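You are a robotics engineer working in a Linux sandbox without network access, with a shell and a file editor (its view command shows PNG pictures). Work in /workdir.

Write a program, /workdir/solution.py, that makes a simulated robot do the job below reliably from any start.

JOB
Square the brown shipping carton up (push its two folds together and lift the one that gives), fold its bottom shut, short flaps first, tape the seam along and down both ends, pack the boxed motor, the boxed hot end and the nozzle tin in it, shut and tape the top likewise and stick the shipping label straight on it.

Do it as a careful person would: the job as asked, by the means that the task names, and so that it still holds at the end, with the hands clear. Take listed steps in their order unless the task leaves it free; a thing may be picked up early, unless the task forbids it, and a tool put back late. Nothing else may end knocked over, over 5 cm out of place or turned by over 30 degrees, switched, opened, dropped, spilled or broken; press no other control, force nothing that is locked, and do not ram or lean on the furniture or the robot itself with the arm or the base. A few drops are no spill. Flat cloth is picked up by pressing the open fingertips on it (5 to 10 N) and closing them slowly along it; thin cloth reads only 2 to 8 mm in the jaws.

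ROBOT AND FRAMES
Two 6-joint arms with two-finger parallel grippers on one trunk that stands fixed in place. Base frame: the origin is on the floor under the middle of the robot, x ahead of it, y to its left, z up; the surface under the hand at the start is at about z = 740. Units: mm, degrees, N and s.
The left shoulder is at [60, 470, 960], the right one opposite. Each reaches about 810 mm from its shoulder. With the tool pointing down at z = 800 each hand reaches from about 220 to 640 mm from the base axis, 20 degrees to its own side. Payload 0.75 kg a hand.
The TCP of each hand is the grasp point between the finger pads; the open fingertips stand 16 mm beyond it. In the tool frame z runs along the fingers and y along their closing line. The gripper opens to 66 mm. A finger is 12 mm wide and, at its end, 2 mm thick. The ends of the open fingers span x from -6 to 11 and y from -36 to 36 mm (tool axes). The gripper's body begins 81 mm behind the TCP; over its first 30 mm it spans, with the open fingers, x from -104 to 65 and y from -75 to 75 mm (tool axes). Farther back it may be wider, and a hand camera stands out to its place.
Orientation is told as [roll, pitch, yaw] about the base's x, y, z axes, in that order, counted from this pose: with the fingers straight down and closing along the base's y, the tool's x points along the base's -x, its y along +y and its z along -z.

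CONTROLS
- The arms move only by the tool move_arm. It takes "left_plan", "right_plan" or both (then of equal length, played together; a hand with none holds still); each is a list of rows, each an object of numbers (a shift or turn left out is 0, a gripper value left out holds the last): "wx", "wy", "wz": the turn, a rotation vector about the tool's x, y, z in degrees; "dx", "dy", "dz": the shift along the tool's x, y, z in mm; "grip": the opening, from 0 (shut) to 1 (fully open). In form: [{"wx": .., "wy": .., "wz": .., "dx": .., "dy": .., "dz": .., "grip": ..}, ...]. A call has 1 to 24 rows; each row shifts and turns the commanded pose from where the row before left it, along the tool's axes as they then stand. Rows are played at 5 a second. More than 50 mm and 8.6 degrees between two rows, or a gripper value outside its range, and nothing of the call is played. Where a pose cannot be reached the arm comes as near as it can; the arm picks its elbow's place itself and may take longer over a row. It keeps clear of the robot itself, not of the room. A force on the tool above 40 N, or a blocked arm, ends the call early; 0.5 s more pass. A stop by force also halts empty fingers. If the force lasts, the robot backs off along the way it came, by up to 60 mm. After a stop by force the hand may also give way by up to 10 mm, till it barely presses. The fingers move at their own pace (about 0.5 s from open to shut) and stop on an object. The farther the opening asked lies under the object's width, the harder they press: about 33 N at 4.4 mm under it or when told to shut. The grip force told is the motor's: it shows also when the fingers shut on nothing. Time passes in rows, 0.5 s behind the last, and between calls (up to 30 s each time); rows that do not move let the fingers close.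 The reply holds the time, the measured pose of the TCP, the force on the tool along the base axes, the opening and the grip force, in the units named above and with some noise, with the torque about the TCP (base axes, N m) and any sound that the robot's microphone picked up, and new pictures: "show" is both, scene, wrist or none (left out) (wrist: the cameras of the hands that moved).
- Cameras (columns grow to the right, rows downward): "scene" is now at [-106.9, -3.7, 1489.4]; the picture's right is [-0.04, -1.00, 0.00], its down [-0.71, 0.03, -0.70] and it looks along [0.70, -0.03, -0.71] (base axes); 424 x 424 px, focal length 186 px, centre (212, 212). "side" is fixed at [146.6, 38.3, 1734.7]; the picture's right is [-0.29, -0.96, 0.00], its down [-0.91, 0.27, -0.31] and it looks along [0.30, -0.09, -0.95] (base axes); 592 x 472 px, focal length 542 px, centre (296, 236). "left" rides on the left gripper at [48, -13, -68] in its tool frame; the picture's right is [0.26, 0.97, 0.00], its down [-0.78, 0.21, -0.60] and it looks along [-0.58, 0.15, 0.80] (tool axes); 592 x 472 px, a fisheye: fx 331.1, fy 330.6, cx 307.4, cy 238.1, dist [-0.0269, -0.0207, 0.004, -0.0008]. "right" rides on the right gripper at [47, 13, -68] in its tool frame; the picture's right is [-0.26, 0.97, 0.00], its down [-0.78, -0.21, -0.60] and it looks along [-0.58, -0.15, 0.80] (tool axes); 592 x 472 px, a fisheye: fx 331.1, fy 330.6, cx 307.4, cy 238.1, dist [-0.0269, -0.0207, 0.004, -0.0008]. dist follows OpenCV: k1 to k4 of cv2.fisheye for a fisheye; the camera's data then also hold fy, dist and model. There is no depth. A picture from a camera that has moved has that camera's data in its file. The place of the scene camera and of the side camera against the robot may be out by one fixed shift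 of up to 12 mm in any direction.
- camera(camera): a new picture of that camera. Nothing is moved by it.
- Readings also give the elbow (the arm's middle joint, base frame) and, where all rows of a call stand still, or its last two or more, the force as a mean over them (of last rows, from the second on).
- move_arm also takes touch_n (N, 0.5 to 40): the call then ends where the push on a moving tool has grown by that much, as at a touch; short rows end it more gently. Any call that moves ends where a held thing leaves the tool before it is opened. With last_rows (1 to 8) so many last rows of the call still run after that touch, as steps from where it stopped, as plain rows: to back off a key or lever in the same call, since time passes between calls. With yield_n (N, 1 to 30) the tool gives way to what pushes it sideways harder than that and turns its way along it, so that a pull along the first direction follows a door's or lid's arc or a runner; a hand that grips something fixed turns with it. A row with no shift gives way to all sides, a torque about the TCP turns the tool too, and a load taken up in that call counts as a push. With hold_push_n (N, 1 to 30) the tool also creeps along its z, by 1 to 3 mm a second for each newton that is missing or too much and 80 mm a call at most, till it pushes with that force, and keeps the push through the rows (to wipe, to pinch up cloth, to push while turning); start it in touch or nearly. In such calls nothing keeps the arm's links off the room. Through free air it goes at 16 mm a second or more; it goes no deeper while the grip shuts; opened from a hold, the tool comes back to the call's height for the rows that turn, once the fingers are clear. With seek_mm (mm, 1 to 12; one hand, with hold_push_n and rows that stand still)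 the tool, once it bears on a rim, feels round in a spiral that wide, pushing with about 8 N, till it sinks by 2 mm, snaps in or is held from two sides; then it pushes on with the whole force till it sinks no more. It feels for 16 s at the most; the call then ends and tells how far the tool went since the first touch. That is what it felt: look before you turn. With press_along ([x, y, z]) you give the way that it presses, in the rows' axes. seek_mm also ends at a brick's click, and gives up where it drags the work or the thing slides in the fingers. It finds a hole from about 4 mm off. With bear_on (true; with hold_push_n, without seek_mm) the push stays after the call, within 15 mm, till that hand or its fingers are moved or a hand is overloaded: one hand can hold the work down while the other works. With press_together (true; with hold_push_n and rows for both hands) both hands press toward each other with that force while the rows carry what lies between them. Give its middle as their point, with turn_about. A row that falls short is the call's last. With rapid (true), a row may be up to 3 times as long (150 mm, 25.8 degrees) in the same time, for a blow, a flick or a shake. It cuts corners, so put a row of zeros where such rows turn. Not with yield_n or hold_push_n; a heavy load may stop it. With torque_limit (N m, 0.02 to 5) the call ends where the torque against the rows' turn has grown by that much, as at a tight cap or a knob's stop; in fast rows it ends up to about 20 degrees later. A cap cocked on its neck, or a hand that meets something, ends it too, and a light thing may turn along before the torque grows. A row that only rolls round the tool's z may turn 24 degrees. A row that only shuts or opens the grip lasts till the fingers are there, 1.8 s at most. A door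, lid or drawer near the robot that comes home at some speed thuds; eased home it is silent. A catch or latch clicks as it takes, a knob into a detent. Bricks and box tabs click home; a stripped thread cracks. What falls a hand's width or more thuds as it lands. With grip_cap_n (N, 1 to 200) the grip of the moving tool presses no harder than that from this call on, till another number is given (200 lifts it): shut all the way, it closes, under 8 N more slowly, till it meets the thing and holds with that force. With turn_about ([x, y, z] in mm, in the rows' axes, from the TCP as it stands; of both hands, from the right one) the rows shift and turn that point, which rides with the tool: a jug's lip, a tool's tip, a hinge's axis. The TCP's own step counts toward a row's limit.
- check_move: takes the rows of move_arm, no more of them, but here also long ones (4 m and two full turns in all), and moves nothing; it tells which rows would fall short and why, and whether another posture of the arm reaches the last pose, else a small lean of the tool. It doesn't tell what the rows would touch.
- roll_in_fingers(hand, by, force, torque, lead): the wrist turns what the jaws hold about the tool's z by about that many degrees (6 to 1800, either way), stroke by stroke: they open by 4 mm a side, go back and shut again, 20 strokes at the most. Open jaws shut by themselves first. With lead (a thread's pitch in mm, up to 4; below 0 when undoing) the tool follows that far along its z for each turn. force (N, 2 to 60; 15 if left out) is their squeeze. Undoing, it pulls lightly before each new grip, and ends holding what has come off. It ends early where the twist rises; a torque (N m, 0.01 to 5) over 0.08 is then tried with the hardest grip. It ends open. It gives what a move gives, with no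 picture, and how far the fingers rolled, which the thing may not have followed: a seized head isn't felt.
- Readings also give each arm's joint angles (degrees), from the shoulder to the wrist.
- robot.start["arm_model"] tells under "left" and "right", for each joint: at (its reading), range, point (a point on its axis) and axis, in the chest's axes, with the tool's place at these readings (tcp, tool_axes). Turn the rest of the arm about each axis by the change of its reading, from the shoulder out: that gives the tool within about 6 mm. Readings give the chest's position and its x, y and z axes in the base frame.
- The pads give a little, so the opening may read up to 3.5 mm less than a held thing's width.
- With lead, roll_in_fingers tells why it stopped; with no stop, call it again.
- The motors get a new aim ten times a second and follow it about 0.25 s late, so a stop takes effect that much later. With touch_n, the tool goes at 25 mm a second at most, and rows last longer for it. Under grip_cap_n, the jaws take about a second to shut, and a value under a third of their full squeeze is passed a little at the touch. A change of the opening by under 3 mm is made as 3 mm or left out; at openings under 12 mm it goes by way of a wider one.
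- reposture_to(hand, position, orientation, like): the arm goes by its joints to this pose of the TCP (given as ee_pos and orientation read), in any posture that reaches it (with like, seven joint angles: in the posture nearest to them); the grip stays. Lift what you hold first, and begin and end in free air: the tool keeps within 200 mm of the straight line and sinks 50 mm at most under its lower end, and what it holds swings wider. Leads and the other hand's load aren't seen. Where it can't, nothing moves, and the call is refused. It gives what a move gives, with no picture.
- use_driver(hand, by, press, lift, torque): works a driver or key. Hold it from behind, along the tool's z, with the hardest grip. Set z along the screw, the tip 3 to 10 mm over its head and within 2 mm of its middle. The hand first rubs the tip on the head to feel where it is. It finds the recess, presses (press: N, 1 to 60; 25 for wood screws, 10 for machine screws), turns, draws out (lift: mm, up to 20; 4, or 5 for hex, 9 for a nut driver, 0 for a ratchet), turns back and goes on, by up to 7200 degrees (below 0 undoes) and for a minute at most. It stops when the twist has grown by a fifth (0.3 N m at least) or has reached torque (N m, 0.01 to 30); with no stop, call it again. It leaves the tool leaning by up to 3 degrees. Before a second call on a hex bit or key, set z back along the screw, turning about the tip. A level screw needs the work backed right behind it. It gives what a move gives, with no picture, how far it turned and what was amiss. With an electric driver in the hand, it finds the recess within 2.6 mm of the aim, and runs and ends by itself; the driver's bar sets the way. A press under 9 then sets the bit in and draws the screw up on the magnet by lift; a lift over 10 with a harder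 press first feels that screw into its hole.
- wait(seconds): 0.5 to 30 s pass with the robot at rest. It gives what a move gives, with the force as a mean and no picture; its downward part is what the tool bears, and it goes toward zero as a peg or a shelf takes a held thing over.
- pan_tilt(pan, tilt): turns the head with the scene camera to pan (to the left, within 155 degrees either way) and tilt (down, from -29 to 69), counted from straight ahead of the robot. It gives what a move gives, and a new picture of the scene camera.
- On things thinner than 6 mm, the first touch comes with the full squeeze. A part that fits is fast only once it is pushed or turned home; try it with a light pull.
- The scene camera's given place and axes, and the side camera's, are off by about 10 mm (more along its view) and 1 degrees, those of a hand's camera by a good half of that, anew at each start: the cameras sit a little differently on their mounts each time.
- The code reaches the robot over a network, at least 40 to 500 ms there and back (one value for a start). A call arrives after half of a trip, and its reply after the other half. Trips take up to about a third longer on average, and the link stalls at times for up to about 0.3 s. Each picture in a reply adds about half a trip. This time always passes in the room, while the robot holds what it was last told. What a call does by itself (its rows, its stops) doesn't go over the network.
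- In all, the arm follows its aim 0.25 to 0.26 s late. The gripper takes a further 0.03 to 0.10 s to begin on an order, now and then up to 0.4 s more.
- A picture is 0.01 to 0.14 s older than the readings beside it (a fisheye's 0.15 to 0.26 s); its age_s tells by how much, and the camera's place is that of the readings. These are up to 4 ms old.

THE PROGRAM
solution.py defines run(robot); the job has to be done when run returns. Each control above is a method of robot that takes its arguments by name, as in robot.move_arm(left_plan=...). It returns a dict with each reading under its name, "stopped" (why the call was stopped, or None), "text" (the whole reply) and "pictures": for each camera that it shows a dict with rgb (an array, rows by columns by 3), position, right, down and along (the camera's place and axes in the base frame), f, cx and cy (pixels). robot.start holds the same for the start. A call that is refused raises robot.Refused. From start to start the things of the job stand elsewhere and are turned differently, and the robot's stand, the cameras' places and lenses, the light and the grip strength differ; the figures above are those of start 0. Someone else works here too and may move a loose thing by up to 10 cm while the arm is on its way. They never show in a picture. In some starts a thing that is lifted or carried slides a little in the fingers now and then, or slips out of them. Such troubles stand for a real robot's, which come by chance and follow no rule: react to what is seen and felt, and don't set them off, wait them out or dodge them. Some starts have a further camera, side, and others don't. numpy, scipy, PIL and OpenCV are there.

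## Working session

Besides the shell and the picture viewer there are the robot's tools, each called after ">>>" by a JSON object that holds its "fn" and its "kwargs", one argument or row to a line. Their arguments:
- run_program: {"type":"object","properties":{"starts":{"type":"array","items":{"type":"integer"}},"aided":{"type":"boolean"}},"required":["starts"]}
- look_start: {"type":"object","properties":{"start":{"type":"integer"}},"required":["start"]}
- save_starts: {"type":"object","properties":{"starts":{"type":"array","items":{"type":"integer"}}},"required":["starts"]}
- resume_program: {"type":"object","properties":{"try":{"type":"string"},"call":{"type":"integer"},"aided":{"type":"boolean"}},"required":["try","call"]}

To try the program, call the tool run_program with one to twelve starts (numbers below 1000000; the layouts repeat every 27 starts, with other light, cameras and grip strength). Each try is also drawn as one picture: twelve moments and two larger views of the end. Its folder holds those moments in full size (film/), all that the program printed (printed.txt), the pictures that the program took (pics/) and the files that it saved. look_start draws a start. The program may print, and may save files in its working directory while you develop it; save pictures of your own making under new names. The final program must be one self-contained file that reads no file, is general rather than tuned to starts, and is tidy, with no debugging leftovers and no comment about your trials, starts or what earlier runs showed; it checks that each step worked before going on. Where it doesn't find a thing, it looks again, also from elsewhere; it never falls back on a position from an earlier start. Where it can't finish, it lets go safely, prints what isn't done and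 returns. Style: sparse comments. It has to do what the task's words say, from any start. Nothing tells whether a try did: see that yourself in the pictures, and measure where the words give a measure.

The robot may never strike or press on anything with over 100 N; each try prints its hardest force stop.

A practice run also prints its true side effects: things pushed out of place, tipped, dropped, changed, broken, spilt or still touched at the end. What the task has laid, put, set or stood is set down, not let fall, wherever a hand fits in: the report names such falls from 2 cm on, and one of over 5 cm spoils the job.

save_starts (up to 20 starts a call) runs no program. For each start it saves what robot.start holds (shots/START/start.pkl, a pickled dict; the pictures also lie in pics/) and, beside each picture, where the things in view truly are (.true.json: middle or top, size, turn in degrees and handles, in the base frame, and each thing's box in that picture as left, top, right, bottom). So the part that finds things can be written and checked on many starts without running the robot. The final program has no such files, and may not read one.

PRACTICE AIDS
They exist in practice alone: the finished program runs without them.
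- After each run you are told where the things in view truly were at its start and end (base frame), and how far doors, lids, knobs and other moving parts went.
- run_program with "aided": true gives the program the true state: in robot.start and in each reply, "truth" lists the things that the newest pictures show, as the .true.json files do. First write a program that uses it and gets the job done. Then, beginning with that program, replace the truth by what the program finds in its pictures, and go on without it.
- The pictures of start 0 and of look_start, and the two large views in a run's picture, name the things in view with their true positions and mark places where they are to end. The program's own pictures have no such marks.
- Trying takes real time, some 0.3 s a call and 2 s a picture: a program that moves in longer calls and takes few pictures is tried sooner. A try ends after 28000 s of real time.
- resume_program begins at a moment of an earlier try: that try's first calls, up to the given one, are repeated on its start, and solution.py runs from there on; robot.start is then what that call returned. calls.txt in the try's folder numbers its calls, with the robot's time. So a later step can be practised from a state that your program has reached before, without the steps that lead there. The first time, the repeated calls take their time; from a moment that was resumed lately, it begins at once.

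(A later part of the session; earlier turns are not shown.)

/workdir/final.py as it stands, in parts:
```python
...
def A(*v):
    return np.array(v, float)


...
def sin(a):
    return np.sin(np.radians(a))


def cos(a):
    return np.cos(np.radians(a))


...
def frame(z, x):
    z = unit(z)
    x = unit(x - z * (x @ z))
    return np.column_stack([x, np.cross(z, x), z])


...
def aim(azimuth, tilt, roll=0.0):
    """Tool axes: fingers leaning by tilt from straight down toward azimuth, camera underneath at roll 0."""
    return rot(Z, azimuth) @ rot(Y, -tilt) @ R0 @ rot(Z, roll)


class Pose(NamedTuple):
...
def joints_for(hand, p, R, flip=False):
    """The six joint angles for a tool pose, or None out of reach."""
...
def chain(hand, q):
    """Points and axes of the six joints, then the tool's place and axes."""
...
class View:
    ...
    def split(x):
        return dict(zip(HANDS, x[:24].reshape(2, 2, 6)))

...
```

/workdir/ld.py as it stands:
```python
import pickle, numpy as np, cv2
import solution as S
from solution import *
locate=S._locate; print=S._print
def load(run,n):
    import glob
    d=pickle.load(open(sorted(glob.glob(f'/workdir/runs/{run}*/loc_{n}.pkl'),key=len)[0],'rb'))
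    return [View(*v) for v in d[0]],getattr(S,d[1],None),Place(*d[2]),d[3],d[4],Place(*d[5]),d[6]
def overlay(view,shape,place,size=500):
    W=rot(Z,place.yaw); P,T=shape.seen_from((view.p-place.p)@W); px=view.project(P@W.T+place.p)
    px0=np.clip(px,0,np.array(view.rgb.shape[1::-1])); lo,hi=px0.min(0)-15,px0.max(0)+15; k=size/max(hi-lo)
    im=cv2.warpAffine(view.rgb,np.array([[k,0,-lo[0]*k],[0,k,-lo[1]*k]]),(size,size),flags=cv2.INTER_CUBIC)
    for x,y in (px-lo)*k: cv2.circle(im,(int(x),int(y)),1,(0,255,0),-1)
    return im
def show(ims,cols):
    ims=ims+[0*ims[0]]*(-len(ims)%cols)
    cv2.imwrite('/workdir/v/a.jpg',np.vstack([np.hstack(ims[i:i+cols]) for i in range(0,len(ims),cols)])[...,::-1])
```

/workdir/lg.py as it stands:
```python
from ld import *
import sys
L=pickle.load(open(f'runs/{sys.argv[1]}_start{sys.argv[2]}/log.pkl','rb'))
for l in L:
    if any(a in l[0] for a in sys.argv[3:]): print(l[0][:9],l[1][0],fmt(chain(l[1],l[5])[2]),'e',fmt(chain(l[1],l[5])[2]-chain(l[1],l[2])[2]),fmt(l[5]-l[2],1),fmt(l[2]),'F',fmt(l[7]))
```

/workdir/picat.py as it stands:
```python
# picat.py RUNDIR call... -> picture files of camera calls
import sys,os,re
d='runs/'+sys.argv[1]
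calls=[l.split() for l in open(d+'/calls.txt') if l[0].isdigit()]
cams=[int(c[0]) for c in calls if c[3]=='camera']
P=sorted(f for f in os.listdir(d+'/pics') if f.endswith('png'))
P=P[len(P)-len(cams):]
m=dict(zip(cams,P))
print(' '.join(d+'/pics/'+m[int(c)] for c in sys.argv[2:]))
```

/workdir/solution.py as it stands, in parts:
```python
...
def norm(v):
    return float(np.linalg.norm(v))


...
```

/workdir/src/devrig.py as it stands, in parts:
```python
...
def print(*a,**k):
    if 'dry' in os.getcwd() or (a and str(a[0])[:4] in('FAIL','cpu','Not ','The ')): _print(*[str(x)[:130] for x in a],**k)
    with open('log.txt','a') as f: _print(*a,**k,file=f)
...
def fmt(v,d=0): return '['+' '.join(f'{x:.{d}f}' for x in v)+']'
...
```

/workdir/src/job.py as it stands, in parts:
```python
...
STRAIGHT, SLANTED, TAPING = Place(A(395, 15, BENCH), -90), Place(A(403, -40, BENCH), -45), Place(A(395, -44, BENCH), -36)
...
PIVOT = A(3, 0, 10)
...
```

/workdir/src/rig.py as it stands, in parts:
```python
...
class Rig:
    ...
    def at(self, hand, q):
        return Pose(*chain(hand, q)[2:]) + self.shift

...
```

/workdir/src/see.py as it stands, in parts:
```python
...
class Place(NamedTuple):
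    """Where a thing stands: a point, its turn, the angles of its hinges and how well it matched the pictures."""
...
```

View /workdir/v/a.jpg

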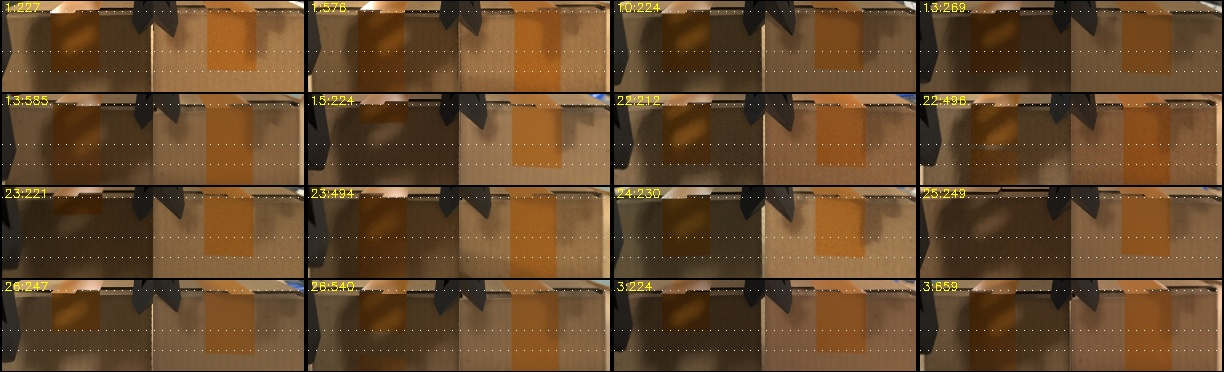

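```bash
cd /workdir
for s in 1 10 13 22 24 3 15 23 25 26; do echo "s$s: $(grep -h "SEE held" runs/101_start$s/log.txt | sed 's/SEE held_gu//' | head -4 | tr '\n' ' ')"; done; cat src/exp_tape15.py | tail -26; cat build.sh; cat dry.py | head -70
```

```text
s1: #179  [-20 16 2] -0 [] m0.33 #189  [-18 17 3] -2 [] m0.33 #539  [-15 7 2] 3 [] m0.34 
s10: #178  [-12 16 1] -5 [] m0.35 #188  [-16 14 1] 0 [] m0.36 #251  [-17 15 0] 4 [] m0.35 
s13: #221  [-19 13 -1] -0 [] m0.35 #231  [-21 12 -0] -1 [] m0.35 #546  [-17 13 0] 3 [] m0.36 #614  [-11 15 0] -4 [] m0.38 
s22: #174  [-19 13 -1] 3 [] m0.35 #458  [-17 13 -0] 3 [] m0.37 #522  [-19 12 -0] 3 [] m0.37 #585  [-17 12 -1] 4 [] m0.38 
s24: #182  [-20 14 -0] 2 [] m0.36 #192  [-20 14 1] 1 [] m0.36 
s3: #176  [-18 14 0] -1 [] m0.32 #186  [-19 13 0] 0 [] m0.33 #253  [-12 16 0] -5 [] m0.34 #263  [-16 15 1] 1 [] m0.34 
s15: #175  [-17 14 -0] 1 [] m0.36 #185  [-18 13 0] 0 [] m0.34 
s23: #172  [-16 11 -2] 2 [] m0.34 #182  [-18 10 -1] 1 [] m0.33 #457  [-16 13 -2] 4 [] m0.35 #522  [-16 12 -2] 4 [] m0.35 
s25: #201  [-10 10 -2] -8 [] m0.34 #211  [-14 7 -1] 2 [] m0.31 #545  [-16 14 -2] 3 [] m0.33 
s26: #199  [-13 14 -0] -5 [] m0.34 #209  [-16 12 0] -0 [] m0.34 #493  [-13 13 -0] -2 [] m0.36 #503  [-15 13 1] 1 [] m0.35 
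            import traceback; print('FAIL',repr(e),[f'{f.name}:{f.lineno}' for f in traceback.extract_tb(e.__traceback__)][-4:])
        finally: mark(DEV[0],'end'); pickle.dump(LOG,open('log.pkl','wb')); print('cpu',round(time.process_time()))
def restore(b,run,upto):
    L=pickle.load(open(f'/workdir/runs/{run}/log.pkl','rb'))
    for who,h,goal,way,trim,*_ in L[:upto(L)]:
        b.goal[h],b.way[h],b.trim[h]=goal,way,trim
        b.sent[h]=Pose(*chain(h,goal-b.zero[h]+trim+lag(h,goal,way))[2:])
    b.reply=b.robot.start
def exp(b):
    self=b
    restore(b,'099_start15',lambda L:[k for k,l in enumerate(L) if l[0]=='roll'][3])
    ld=lambda n:Place(*pickle.load(open(f'/workdir/runs/099_start15/loc_{n}.pkl','rb'))[5])
    b.carton=c=ld(153); found=ld(182); end=125.5
    b.reach,b.droop=found.p @ rot(Z, found.yaw) @ rot(X, -90) + ROLLER - HANDLE, 34-found.yaw
    print('reach',b.reach,b.droop)
    def roll(*steps, speed=8):
        self.move('right', *[self.roller(c.at(-s, 0, self.top + z), -c.along, *more) for s, z, *more in steps], speed=speed)
        snap(b,'scene'); gunstate(b); st(b,steps[-1])
    roll((-50,12,-8,0,14))
    roll((100, 12, -15, 0, 12), (110, 12, -45, 0, 6), (end + 12, 10, -55, 0, 4), (end + 8, -4, -55))
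    roll((end, 0, -55, -5.5),speed=6)
    for z in (-15,-30,-45): roll((end, z, -55, -5.5),speed=6)
    snap(b,'left','right')
    for f in (-7,-9): roll((end, -45, -55, f),speed=6)
    roll((end, -45, -63, -7),speed=6)
    snap(b,'left','right')
cd /workdir
cat src/kin.py src/cam.py src/calib.py src/rig.py src/see.py src/job.py src/main.py > final.py
(cat final.py; echo "main_run=run; RESUME=${1:-None}"; cat src/devrig.py src/exp.py) > solution.py; python3 -m py_compile solution.py
import sys, os, pickle, numpy as np, traceback
os.makedirs('/tmp/dry',exist_ok=True); os.chdir('/tmp/dry'); sys.path.insert(0,'/workdir')
import solution as S
start=pickle.load(open('/workdir/shots/0/start.pkl','rb'))
class Fake:
    Refused=Exception; start=start
    def camera(s,camera): return start
    def wait(s,**k): return start
    def reposture_to(s,**k): return start
def play(self,paths,grip=None,show=None,**o):
    who=[f'{f.name}:{f.lineno}' for f in traceback.extract_stack() if f.name not in('go','both','move','play','grip','park','g')][-1]
    for h,qs in paths.items():
        bad=[]
        for q in qs:
            pts=S.chain(h,q)[0]; w=pts[3]
            if (w[0]<230 and w[2]<861) or q[2]<28 or abs(q[4])<12 or np.abs(q-self.goal[h]).max()>25 or max(abs(q[3]),abs(q[5]))>162 or q[1]>65: bad.append((S.fmt(w),S.fmt(q)))
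            self.goal[h]=q
        if bad: print('WARN',who,h,len(bad),*bad[len(bad)//2])
        self.reply=dict(self.reply); self.reply[h+'_joint angles']=np.insert(q-self.zero[h],2,0)
        if len(sys.argv)>1 and sys.argv[1] in who: print(who,h,S.fmt(self.aimed(h).p),S.fmt(q))
    return True
S.locate=lambda v,m,g,*a,**k:g._replace(match=1)
S.Rig.touch_down=lambda *a,**k:True
S.Rig.play=play; S.Rig.settle=S.st=S.rep=S.mark=S.trace=lambda *a,**k:None
if os.path.exists('/workdir/dry_extra.py'): exec(open('/workdir/dry_extra.py').read())
S.run(Fake()); print('dry ok')
```

```bash
cd /workdir && sed -n 1,129p src/kin.py | grep -v "^$" | cut -c1-170 | head -110; cat dry_extra.py
```

```text
import itertools
import re
from contextlib import suppress
from typing import NamedTuple
import cv2
import numpy as np
from scipy.optimize import least_squares
from scipy.spatial.distance import cdist
from scipy.spatial.transform import Rotation as Rot
X, Y, Z = np.eye(3)
R0 = np.diag([-1.0, 1.0, -1.0])
HANDS = ('left', 'right')
SIDE = {'left': 1.0, 'right': -1.0}
def A(*v):
    return np.array(v, float)
def norm(v):
    return float(np.linalg.norm(v))
def unit(v):
    return np.asarray(v, float) / norm(v)
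def units(v):
    return v / np.linalg.norm(v, axis=-1, keepdims=True)
def sin(a):
    return np.sin(np.radians(a))
def cos(a):
    return np.cos(np.radians(a))
def atan2(y, x):
    return np.degrees(np.arctan2(y, x))
def wrap(a, period=360.0):
    return (a + period / 2) % period - period / 2
def rot(axis, deg):
    return Rot.from_rotvec(unit(axis) * np.radians(deg)).as_matrix()
def rotvec(R):
    return np.degrees(Rot.from_matrix(R).as_rotvec())
def turned(w):
    return Rot.from_rotvec(np.radians(w)).as_matrix()
def frame(z, x):
    z = unit(z)
    x = unit(x - z * (x @ z))
    return np.column_stack([x, np.cross(z, x), z])
def heading(deg):
    return A(cos(deg), sin(deg), 0)
def aim(azimuth, tilt, roll=0.0):
    """Tool axes: fingers leaning by tilt from straight down toward azimuth, camera underneath at roll 0."""
    return rot(Z, azimuth) @ rot(Y, -tilt) @ R0 @ rot(Z, roll)
class Pose(NamedTuple):
    p: np.ndarray
    R: np.ndarray
    def __add__(self, shift):
        return Pose(self.p + shift, self.R)
    def __sub__(self, shift):
        return Pose(self.p - shift, self.R)
    def about(self, centre, W):
        return Pose(centre + W @ (self.p - centre), W @ self.R)
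def tip(p, R):
    """The tool pose that puts the fingertips at p."""
    return Pose(p - R @ A(2, 0, 16), R)
def joints_for(hand, p, R, flip=False):
    """The six joint angles for a tool pose, or None out of reach."""
    s = SIDE[hand]
    w = p - 199.7 * R[:, 2] - A(60, 470 * s, 960)
    d = norm(w)
    if not 60 < d < 605:
        return None
    az = atan2(w[1], w[0])
    q2 = atan2(norm(w[:2]), w[2]) - np.degrees(np.arccos((305.85 ** 2 + d * d - 9e4) / (611.7 * d))) - 11.23
    q3 = 191.23 - np.degrees(np.arccos((305.85 ** 2 + 9e4 - d * d) / (600 * 305.85)))
    M = (rot(Z, az) @ rot(Y, q2 + q3)).T @ R
    k = -1.0 if flip else 1.0
    q5 = k * np.degrees(np.arccos(np.clip(M[2, 2], -1, 1)))
    q4 = atan2(k * M[1, 2], k * M[0, 2])
    q6 = atan2(k * M[2, 1], -k * M[2, 0])
    return A(-s * az, q2, q3, -s * q4, q5, -s * q6)
def chain(hand, q):
    """Points and axes of the six joints, then the tool's place and axes."""
    s = SIDE[hand]
    R = rot(Z, -s * q[0])
    shoulder, across = A(60, 470 * s, 960), R[:, 1]
    R = R @ rot(Y, q[1])
    elbow = shoulder + R @ A(59.55, 0, 300)
    R = R @ rot(Y, q[2])
    fore = R[:, 2]
    wrist = elbow + 300 * fore
    R = R @ rot(Z, -s * q[3])
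    pitch = R[:, 1]
    R = R @ rot(Y, q[4]) @ rot(Z, -s * q[5])
    points = np.array([shoulder, shoulder, elbow, wrist, wrist, wrist])
    axes = np.array([-s * Z, across, across, -s * fore, pitch, -s * R[:, 2]])
    return points, axes, wrist + 199.7 * R[:, 2], R
S.gunstate=lambda b:None
S.spot_good=lambda v,g,m,r:S.Place(S.A(dict(m=570,e=480,t=340)[g.name.split()[-1][0]],350,754),-70,(),1)
_sz=S.Job.seize
def sz(s,h,t,sh,g,w,f):
    s.width=lambda h:w
    return _sz(s,h,t,sh,g,w,f)
S.Job.seize=sz
_tb=S.Job.take_back_flap
def tb(s):
    s.width=lambda h:2.5
    return _tb(s)
S.Job.take_back_flap=tb
S.Rig.take_command=lambda *a,**k:None
KEY=np.array([[x,y,16] for x in(-6,11) for y in(-36,36)]+[[0,y,-75] for y in(-75,-40,0,40,75)]+[[58,0,-62],[47,0,-53]]+[[x,y,z] for x in(-107,-63) for y in(-20,20) for z in(-96,-134)]+[[0,0,-150],[0,0,-200]],float)
def gap(s,h,q):
    c=s.carton; B=s.model(*c.angles[:1 if s.model in(S.lying,S.on_side) else 5]).blocks; p,R=s.at(h,q); P=(p+KEY@R.T-c.p)@S.rot(S.Z,c.yaw)
    u=(P-B[:,:1])@np.linalg.inv(B[:,1:]); d=np.linalg.norm((u-np.clip(u,0,1))@B[:,1:],axis=-1); return d.min(),d.min(0).argmin()
_go=S.Rig.go; _pl=S.Rig.play; SW=[0]
def go(s,**k):
    SW[0]=k.get('swing'); return _go(s,**k)
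def play(s,paths,**k):
    if SW[0]:
        for h,qs in paths.items():
            d=[gap(s,h,q) for q in qs]; i=int(np.argmin([x[0] for x in d]))
            if d[i][0]<18: print('NEAR',[f'{f.name}:{f.lineno}' for f in traceback.extract_stack() if f.name not in('go','both','move','play','grip','park','g','find','watch','watch_standing')][-1],h,round(d[i][0]),KEY[d[i][1]],i,len(qs))
    SW[0]=0; return _pl(s,paths,**k)
S.Rig.go=go; S.Rig.play=play
def sv(s): s.masks={h:None for h in S.HANDS}
S.Job.survey=sv
_st=S.Job.seam_is_taped
S.Job.seam_is_taped=lambda s:_st(s) or True
_su=S.Job.stand_upright
def su(s):
    s.width=lambda h:2.5
    return _su(s)
S.Job.stand_upright=su
_ot=S.Job.open_tube
def ot(s):
    s.pose=lambda h:S.Job.pose(s,h)+S.A(0,35*S.SIDE[h],0); _ot(s); del s.pose
S.Job.open_tube=ot
_sp=S.Job.spread_long_flaps
def sp(s):
    _sp(s); s.carton=s.carton._replace(angles=(90,-28,0,-28,0))
S.Job.spread_long_flaps=sp
```

```bash
cd /workdir && cat > /tmp/k.py <<'E'
from ld import *
def rp(point,way,lean,droop,reach=A(170,-31,14)):
    G = frame(np.cross(Z, way), way * sin(lean) - Z * cos(lean)); R = G @ aim(0, droop, 180)
    return Pose(point - G @ reach - R @ PIVOT, R)
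for c in (TAPING,Place(A(410,-30,740),-36),Place(A(410,-20,740),-45)):
  print(c)
  for top in (179,105):
   for droop in (32,40):
    o=f'{top} d{droop} '
    for s,z,l in ((-160,0,0),(-140,-52,8),(125,-30,-55),(125,-30,-65),(125,-30,-75),(165,-30,-70)):
        P=rp(c.at(-s,0,top+z),-c.along,l,droop); q=joints_for('right',*P)
        o+=f'| {l} w{fmt(P.p-199.7*P.R[:,2])} '+(fmt(q[[0,2,3,4,5]]) if q is not None else 'X') if l<-50 or l==8 else ''
    print(o)
E
./py /tmp/k.py
```

```text
Place(p=array([395., -44., 740.]), yaw=-36, angles=(), match=0.0)
179 d32 | 8 w[470 -299 1144] [23 86 57 37 -63]| -55 w[25 24 1077] [94 77 -80 63 44]| -65 w[1 42 1037] [97 73 -84 69 41]| -75 w[-17 55 992] [98 69 -89 74 37]| -70 w[-41 72 1015] [101 59 -84 74 33]
179 d40 | 8 w[483 -287 1167] [23 78 42 45 -48]| -55 w[20 50 1091] [94 66 -71 71 36]| -65 w[-6 68 1047] [97 61 -77 77 33]| -75 w[-25 82 998] [99 56 -83 81 29]| -70 w[-48 99 1023] [101 43 -78 83 24]
105 d32 | 8 w[470 -299 1070] [23 93 74 32 -83]| -55 w[25 24 1003] [94 81 -85 62 56]| -65 w[1 42 963] [97 75 -88 68 51]| -75 w[-17 55 918] [98 68 -91 74 45]| -70 w[-41 72 941] [101 60 -86 74 42]
105 d40 | 8 w[483 -287 1093] [23 87 52 36 -62]| -55 w[20 50 1017] [94 71 -75 68 47]| -65 w[-6 68 973] [97 64 -80 75 42]| -75 w[-25 82 924] [99 56 -84 80 37]| -70 w[-48 99 949] [101 45 -79 81 32]
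Place(p=array([410., -30., 740.]), yaw=-36, angles=(), match=0.0)
179 d32 | 8 w[485 -285 1144] [24 81 55 37 -59]| -55 w[40 38 1077] [92 72 -79 62 42]| -65 w[16 56 1037] [95 68 -84 67 39]| -75 w[-2 69 992] [97 64 -89 72 35]| -70 w[-26 86 1015] [99 53 -84 73 30]
179 d40 | 8 w[498 -273 1167] [24 72 40 46 -45]| -55 w[35 64 1091] [93 61 -71 70 33]| -65 w[9 82 1047] [95 55 -77 76 30]| -75 w[-10 96 998] [97 50 -83 80 26]| -70 w[-33 113 1023] [99 34 -78 82 19]
105 d32 | 8 w[485 -285 1070] [24 88 70 32 -78]| -55 w[40 38 1003] [92 76 -85 60 53]| -65 w[16 56 963] [95 70 -88 67 48]| -75 w[-2 69 918] [97 64 -92 72 43]| -70 w[-26 86 941] [99 55 -86 72 39]
105 d40 | 8 w[498 -273 1093] [24 81 49 37 -58]| -55 w[35 64 1017] [93 66 -75 67 44]| -65 w[9 82 973] [95 59 -79 74 39]| -75 w[-10 96 924] [97 50 -84 79 34]| -70 w[-33 113 949] [99 37 -79 81 28]
Place(p=array([410., -20., 740.]), yaw=-45, angles=(), match=0.0)
179 d32 | 8 w[444 -283 1144] [26 91 52 26 -53]| -55 w[55 105 1077] [90 40 -72 73 28]| -65 w[34 126 1037] [92 25 -77 77 18]| -75 w[19 142 992] X| -70 w[-2 163 1015] X
179 d40 | 8 w[459 -273 1167] [26 83 34 36 -35]| -55 w[54 131 1091] X| -65 w[32 154 1047] X| -75 w[15 170 998] X| -70 w[-6 191 1023] X
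105 d32 | 8 w[444 -283 1070] [26 98 78 21 -81]| -55 w[55 105 1003] [90 47 -76 70 39]| -65 w[34 126 963] [92 31 -79 75 28]| -75 w[19 142 918] X| -70 w[-2 163 941] X
105 d40 | 8 w[459 -273 1093] [26 91 48 27 -51]| -55 w[54 131 1017] [91 20 -68 81 24]| -65 w[32 154 973] X| -75 w[15 170 924] X| -70 w[-6 191 949] X
```

```bash
cd /workdir
for s in 1 25; do awk '/MARK fold_shut 4/{p=1} p' runs/101_start$s/log.txt | grep -v "TEXT\|TROUBLE" | cut -c1-140 | head -17; done; cat > /tmp/g.py <<'E'
from ld import *
import sys
for n in sys.argv[2:]:
    v,m,g,a,k,f,T=load(sys.argv[1]+'/'[:0],n)
    for t in T:
        if 'gun' in t['name'] or 'feeder' in t['name']: print(n,t['name'][:5],t.get('centre'),t.get('handles'),t.get('yaw'),t.get('size'))
E
```

```text
MARK fold_shut 464
#473 SEE upright [395 -42 740] -39 [93 46 89 49 89] m0.46 T  bb=90 bt=47 fb=90 ft=48 lb=90 lt=89 rt=89 a=87 c[394 -41 792] l-39/-0 hz1.00
#476 SEE gun_sha [391 -333 741] 15 [] m0.59
#480 SEE gun_sha [394 -333 740] 16 [] m0.78
STOP 481 stopped in row 5 (right hand): the force on the tool passed its limit at 48 N (the readings are
  resync 492 left
  resync 493 right
#496 SEE upright [395 -42 740] -39 [93 47 89 49 89] m0.45 T  bb=90 bt=47 fb=90 ft=48 lb=90 lt=89 rt=89 a=87 c[394 -41 792] l-39/-0 hz1.00
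#499 SEE gun_sha [391 -333 741] 15 [] m0.57
#503 SEE gun_sha [394 -333 740] 16 [] m0.79
STOP 504 stopped in row 5 (right hand): the force on the tool passed its limit at 45 N (the readings are
  resync 515 right
#518 SEE upright [395 -42 740] -39 [93 46 89 49 88] m0.45 T  bb=90 bt=47 fb=90 ft=48 lb=90 lt=89 rt=89 a=87 c[394 -41 792] l-39/-0 hz1.00
#521 SEE gun_sha [390 -328 741] 14 [] m0.61
#528 SEE gun_sha [392 -328 742] 14 [] m0.77
#531 SEE gun_sha [390 -323 742] 12 [] m0.81
#539 SEE held_gu [-15 7 2] 3 [] m0.34
MARK fold_shut 467
  resync 474 left
#477 SEE upright [396 -43 740] -38 [92 47 86 48 85] m0.42 T  bb=90 bt=47 fb=90 ft=48 lb=90 lt=89 rt=89 a=88 c[393 -39 792] l-38/-0 hz1.00
  resync 479 right
#481 SEE gun_sha [408 -314 740] 5 [] m0.62
#486 SEE gun_sha [405 -315 740] 6 [] m0.80
STOP 487 stopped in row 5 (right hand): the force on the tool passed its limit at 44 N (the readings are
  resync 498 left
  resync 499 right
#502 SEE upright [396 -43 740] -38 [92 47 86 48 86] m0.42 T  bb=90 bt=47 fb=90 ft=48 lb=90 lt=89 rt=89 a=88 c[393 -39 792] l-38/-0 hz1.00
#505 SEE gun_sha [413 -312 740] 4 [] m0.63
#510 SEE gun_sha [410 -313 739] 5 [] m0.78
STOP 511 stopped in row 5 (right hand): the force on the tool passed its limit at 41 N (the readings are
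  resync 522 left
  resync 523 right
#526 SEE upright [396 -43 740] -38 [92 47 86 48 86] m0.42 T  bb=90 bt=47 fb=90 ft=48 lb=90 lt=89 rt=89 a=88 c[393 -39 792] l-38/-0 hz1.00
#529 SEE gun_sha [416 -308 740] 3 [] m0.62
```

```bash
cd /workdir && cat > /tmp/g.py <<'E'
from ld import *
ims=[]
for r,ns in (('101_start1',(171,480)),('101_start25',(163,486))):
  import glob
  for n in ns:
    fs=sorted(int(f.split('_')[-1][:-4]) for f in glob.glob(f'runs/{r}/loc_*')); n=min(fs,key=lambda k:abs(k-n))
    v,m,g,a,k,f,T=load(r,n); print(n,m.__name__,fmt(f.p),round(f.yaw))
    for t in T:
        if 'gun' in t['name'] or 'feeder' in t['name']: print('  ',t['name'][:5],t.get('centre'),t.get('handles'),t.get('yaw'),t.get('size'))
    ims.append(v[0].rgb)
show(ims,2)
E
./py /tmp/g.py; ./py lg.py 101 25 seize | grep " r " | cut -c1-150 | head -12
```

```text
171 gun_shape [384 -321 742] 11
   red t [471.0, -288.0, 783.0] [[382.0, -323.0, 783.0]] 11.0 [307.0, 125.0, 58.0]
   label [465.0, -447.0, 791.0] None -79.0 [120.0, 118.0, 75.0]
480 gun_shape [394 -333 740] 16
   red t [476.0, -292.0, 783.0] [[390.0, -333.0, 783.0]] 15.0 [307.0, 125.0, 58.0]
   label [465.0, -447.0, 791.0] None -79.0 [120.0, 118.0, 75.0]
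164 gun_shape [399 -313 738] 5
   red t [492.0, -287.0, 783.0] [[401.0, -315.0, 783.0]] 7.0 [307.0, 125.0, 58.0]
   label [472.0, -443.0, 791.0] None -84.0 [120.0, 118.0, 75.0]
486 gun_shape [405 -315 740] 6
   red t [498.0, -286.0, 783.0] [[407.0, -312.0, 783.0]] 5.0 [307.0, 125.0, 58.0]
   label [472.0, -443.0, 791.0] None -84.0 [120.0, 118.0, 75.0]
seize r [397 -319 881] e [-2 -1 -2] [0.2 0.2 0.4 -1.8 0.2 1.7] [32 -1 140 -76 16 -86] F [6 5 -3]
seize r [456 -312 814] e [-1 -2 -0] [-0.0 0.0 0.3 -0.7 0.5 0.7] [28 19 131 -121 15 -43] F [-7 -2 5]
seize r [452 -310 771] e [-1 0 -1] [0.1 0.1 0.1 -0.4 0.0 0.5] [28 26 131 -140 20 -22] F [-1 -0 5]
seize r [384 -329 885] e [-0 -0 2] [0.1 -0.4 -0.0 1.2 0.2 -1.9] [32 -4 144 -79 15 -83] F [7 5 -1]
seize r [443 -320 817] e [1 -0 3] [-0.1 -0.4 0.2 -1.0 0.3 0.8] [27 17 135 -130 15 -35] F [-5 -2 4]
seize r [438 -321 774] e [0 -0 2] [-0.0 -0.4 0.1 0.6 -0.2 -0.5] [27 25 135 -147 22 -17] F [-0 1 5]
seize r [403 -316 881] e [-2 -2 -2] [-0.1 0.0 0.4 -0.2 -0.1 -0.1] [34 0 138 -74 19 -84] F [7 5 -3]
seize r [461 -311 813] e [-2 -1 -1] [0.1 0.0 0.3 0.7 0.2 -0.5] [29 20 129 -111 16 -49] F [-7 -2 3]
seize r [408 -313 880] e [-2 -1 -2] [0.2 0.2 0.4 -1.1 0.2 0.8] [34 1 137 -73 19 -85] F [6 4 -3]
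seize r [466 -308 812] e [-1 0 -2] [0.2 0.2 0.2 -0.8 0.3 0.8] [29 20 128 -109 16 -52] F [-5 -3 5]
seize r [413 -310 881] e [-1 -2 -2] [-0.1 0.0 0.4 -0.7 -0.1 0.5] [34 2 136 -72 20 -85] F [7 6 -3]
seize r [470 -307 814] e [-1 -2 0] [-0.2 -0.2 0.3 0.1 0.0 -0.1] [29 21 127 -105 17 -54] F [-6 -2 3]
```

View /workdir/v/a.jpg

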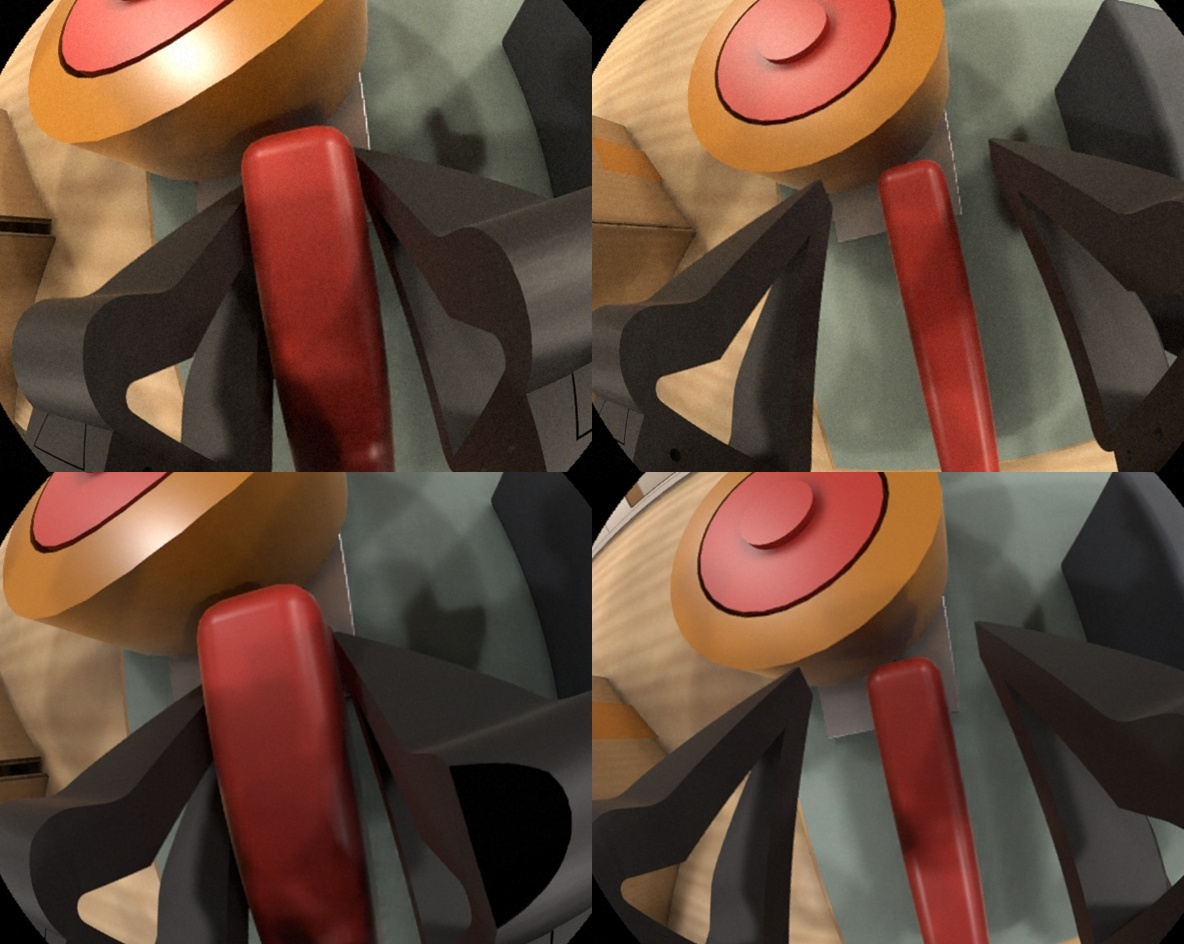

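```bash
cd /workdir
sed -n '1052p;884,888p' solution.py; grep -h "TROUBLE 27" runs/101_start13/log.txt; cat > /tmp/g.py <<'E'
from ld import *
import glob
for d in sorted(glob.glob('runs/099_*')+glob.glob('runs/101_*')):
    fs=sorted(int(f.split('_')[-1][:-4]) for f in glob.glob(f'{d}/loc_*')); last={}; o=''
    for n in fs:
        p=pickle.load(open(f'{d}/loc_{n}.pkl','rb'))
        for t in p[6]:
            if t['name'] in('red tape gun','boxed motor','boxed hot end','nozzle tin') and abs(t['centre'][2]-{'r':783,'n':766}.get(t['name'][0],775 if 'mot' in t['name'] else 769))<2 and abs(t['centre'][1])>170:
                c=A(*t['centre'])
                if t['name'] in last and norm(c-last[t['name']])>(9 if 'gun' in t['name'] else 9): o+=f" {n}:{t['name'][-3:]}{fmt((c-last[t['name']])[:2])}"
                last[t['name']]=c
    print(d[5:],o)
E
./py /tmp/g.py; ./py lg.py 101 13 slide_flat | head -8 | cut -c1-150;  ./py lg.py 101 26 turn_in trap_sh | grep " r " | head -9 | cut -c1-150
```

```text
        self.both(press, (c, 12))
        self.both(press, (c, 0, 8), speed=8)
        self.both(press, (between(c, self.flat, 0.5), 0, 8), (self.flat, 0, 8), speed=14)
        self.both(press, (self.flat, 90))
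        self.carton = self.flat._replace(angles=c.angles)
            self.move(hand, *[pinch(hand, a, 0, -2) for a in np.linspace(f + 15, 78, 5)], speed=20, rest=2)
TROUBLE 27 an arm was stopped in row 3 (right hand): the force on the tool passed its limit at 40 N ( ['square_up:977', 'open_tube:922', 'slide_flat:886']
099_start1  258:gun[-7 12]
099_start10  226:gun[1 17]
099_start11  231:gun[-4 16] 294:gun[3 -9]
099_start12  238:gun[-2 14]
099_start13  224:tor[5 -9] 384:gun[2 13]
099_start14  223:gun[-2 14]
099_start15  224:gun[0 10]
099_start17  221:gun[0 11]
099_start18  229:gun[0 13] 301:gun[-6 -9]
099_start8  233:gun[-3 13]
101_start1  376:tin[85 21] 576:gun[-1 10]
101_start10  236:gun[2 12]
101_start13  585:gun[3 9]
101_start15  270:gun[1 9]
101_start22 
101_start23  258:gun[2 13] 632:gun[10 1]
101_start24  230:gun[-4 12]
101_start25  183:gun[-16 -6] 287:gun[22 7]
101_start26  540:gun[-3 10]
101_start3  235:gun[0 10]
slide_fla l [383 158 845] e [-2 2 -1] [0.0 -0.3 0.6 -0.3 -0.1 -0.2] [44 23 102 -1 45 5] F [-6 5 2]
slide_fla r [337 -109 847] e [-0 -3 -2] [-0.0 -0.0 0.6 -0.5 -0.4 0.2] [54 23 100 -3 47 16] F [-5 -6 2]
slide_fla l [383 157 775] e [-2 1 -2] [0.0 0.1 0.2 0.1 -0.0 -0.3] [44 31 104 -1 35 6] F [0 -0 3]
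slide_fla r [335 -109 777] e [-2 -3 -4] [-0.0 0.2 0.7 -0.1 -0.5 -0.2] [54 31 102 -4 37 17] F [0 1 3]
slide_fla l [382 158 765] e [2 -2 8] [0.1 -1.0 -0.2 -0.5 0.4 0.1] [44 33 105 -1 34 6] F [-3 4 22]
slide_fla r [335 -112 769] e [2 1 8] [-0.1 -1.3 0.4 -0.2 -0.0 -0.2] [54 34 103 -4 35 17] F [-7 -8 24]
slide_fla l [404 155 842] e [1 1 -3] [-0.0 0.4 0.1 -0.2 -0.3 0.1] [43 25 98 -1 47 3] F [-6 4 1]
slide_fla r [340 -105 846] e [-1 -1 -3] [0.1 0.3 0.2 -0.1 -0.1 -0.1] [53 24 99 -3 47 15] F [-5 -6 0]
trap_shor r [336 24 1038] e [-1 -2 -4] [0.1 -0.5 1.6 -0.3 -0.5 0.5] [71 39 40 -31 91 -109] F [-5 -13 -4]
trap_shor r [342 25 967] e [1 -1 -3] [-0.0 -0.1 0.8 -0.2 -0.6 -0.1] [65 44 40 -13 90 -112] F [-7 -17 -4]
trap_shor r [343 25 920] e [1 -1 3] [-0.1 -0.4 0.1 0.1 -0.1 0.2] [65 44 51 -13 80 -110] F [4 8 4]
trap_shor r [327 -173 1048] e [1 1 6] [0.1 -0.1 -0.8 -0.3 0.5 -0.1] [62 -3 102 -31 69 -106] F [4 9 2]
turn_in r [296 -123 1051] e [-2 -1 -1] [0.1 -0.3 0.4 -0.1 -0.1 0.3] [34 -7 131 103 52 51] F [6 4 -1]
turn_in r [296 -124 981] e [-2 -1 -1] [-0.1 -0.2 0.4 -0.3 0.1 0.3] [34 4 137 114 57 32] F [0 1 3]
turn_in r [300 -63 981] e [-1 -0 -1] [0.1 -0.1 0.2 0.1 -0.0 -0.2] [43 10 128 121 50 32] F [-5 -6 1]
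trap_shor r [335 10 966] e [-0 -0 -2] [0.1 0.2 0.1 -0.2 0.1 -0.3] [70 32 67 -31 70 -105] F [-5 -12 -1]
trap_shor r [341 9 895] e [1 -1 -1] [-0.0 0.2 -0.2 -0.2 0.5 -0.2] [64 40 62 -13 71 -116] F [-7 -13 -2]
```

```bash
cd /workdir && for s in 13 26; do awk '/MARK square_up/{p=1} /MARK fold_shut/{p=0} p' runs/101_start$s/log.txt | grep -v "TROUBLE\|resync" | cut -c1-160 | head -8; done; cat > /tmp/g.py <<'E'
from ld import *
import glob
for d in sorted(glob.glob('runs/099_*')+glob.glob('runs/101_*')):
    L=pickle.load(open(d+'/log.pkl','rb'))
    S_=[l for l in L if l[0]=='slide_flat'][4:8]
    T=[l for l in L if l[0]=='turn_in' and l[1]=='right' and l[6]==3]
    e=lambda l:chain(l[1],l[5])[2]-chain(l[1],l[2])[2]
    print(d[5:],' '.join(f'{e(l)[2]:.0f}/{l[7][2]:.0f}' for l in S_),'|',' '.join(fmt(e(l))+fmt(l[5]-l[2]) for l in T[:2]))
E
./py /tmp/g.py
```

```text
MARK square_up 105
#122 SEE upside_ [385 21 740] -94 [88 -1 95 -4 94] m0.34 T  bb=-4 lb=94 rb=95 a=87 c[388 19 866] l-95/0 hz-1.00
STOP 146 stopped in row 3 (right hand): the arm was blocked; the commanded pose is now the measured one
#173 SEE upside_ [373 -14 740] -77 [90 33 89 42 86] m0.45 T  bb=42 fb=33 lb=87 rb=87 a=89 c[375 -17 866] l-77/0 hz-1.00
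#182 SEE upside_ [402 -39 740] -45 [88 33 89 41 87] m0.46 T  bb=42 fb=33 lb=88 rb=88 a=88 c[404 -42 866] l-45/-0 hz-1.00
#193 SEE upside_ [401 -40 740] -44 [88 47 89 48 88] m0.47 T  bb=49 bt=2 fb=46 lb=89 rb=89 a=87 c[403 -43 866] l-44/-0 hz-1.00
MARK square_up 86
#103 SEE upside_ [387 21 740] -93 [87 -4 97 -1 94] m0.33 T  bb=-4 lb=94 rb=95 a=87 c[384 14 866] l-94/-0 hz-1.00
STOP 127 stopped in row 3 (right hand): the arm was blocked; the commanded pose is now the measured one
#152 SEE upside_ [379 -20 740] -75 [90 28 87 48 87] m0.40 T  bb=46 fb=31 lb=86 rb=87 a=90 c[378 -27 866] l-75/-0 hz-1.00
#161 SEE upside_ [399 -38 740] -45 [89 31 89 45 86] m0.38 T  bb=46 fb=31 lb=87 rb=88 a=89 c[397 -45 866] l-45/-0 hz-1.00
#170 SEE upside_ [398 -40 740] -43 [88 50 90 50 89] m0.35 T  bb=50 fb=46 lb=89 rb=90 a=87 c[397 -47 866] l-44/-0 hz-1.00
099_start1 9/22 11/24 12/19 15/19 | [-1 1 9][0 -0 -0 0 1 -3]
099_start10 8/19 14/23 11/18 15/19 | [-3 1 7][0 -0 -0 -0 1 -4]
099_start11 12/20 14/20 13/17 15/20 | [-2 1 8][0 -0 -0 -0 1 -4]
099_start12 9/18 14/23 11/18 16/18 | [-2 0 8][0 -1 -0 -0 1 -3]
099_start13 9/23 9/23 12/16 14/19 | [-6 4 10][1 -1 -0 -0 1 -4]
099_start14 10/18 12/20 11/17 15/19 | [-2 0 9][0 -0 -0 0 2 -3]
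099_start15 9/20 13/21 11/19 14/18 | [-3 1 8][0 -1 0 0 1 -3]
099_start17 12/24 15/24 13/22 16/19 | [-2 0 10][0 -1 -0 0 1 -3]
099_start18 9/22 13/23 11/18 15/21 | [-5 2 11][0 -1 -0 -0 1 -4]
099_start8 8/20 11/22 11/17 15/19 | [-2 1 7][0 -0 -0 0 1 -3]
101_start1 8/22 11/24 12/18 16/20 | [-3 1 8][0 -1 0 0 1 -4] [-5 1 10][0 -1 -0 -1 1 -4]
101_start10 7/18 15/21 10/16 15/18 | [-4 2 9][0 -1 -0 -0 1 -4]
101_start13 8/22 8/24 -3/1 -3/0 | [-4 1 8][0 -1 -0 -0 1 -4]
101_start15 8/18 11/19 9/18 12/15 | [-1 0 5][0 -0 0 0 1 -2]
101_start22 8/16 10/21 9/16 13/19 | [-1 -1 7][-0 -1 0 -0 1 -3] [-2 -1 8][-0 -1 -0 -1 1 -4]
101_start23 9/22 14/22 11/22 15/17 | [-2 2 10][0 -1 -0 -0 1 -3] [-4 1 10][0 -1 -0 -1 1 -4]
101_start24 8/24 15/22 11/19 15/18 | [-2 2 9][0 -1 -0 0 1 -3]
101_start25 11/23 12/23 12/20 14/19 | [-1 -0 9][-0 -1 -0 -0 1 -3] [-6 -1 8][0 -1 0 -1 2 -4]
101_start26 6/19 8/15 9/14 11/16 | [4 -1 5][-0 -0 0 1 0 -2]
101_start3 7/16 11/19 10/18 14/18 | [-0 0 6][-0 -0 -0 0 1 -3] [-2 0 8][0 -1 -0 -0 1 -3]
```

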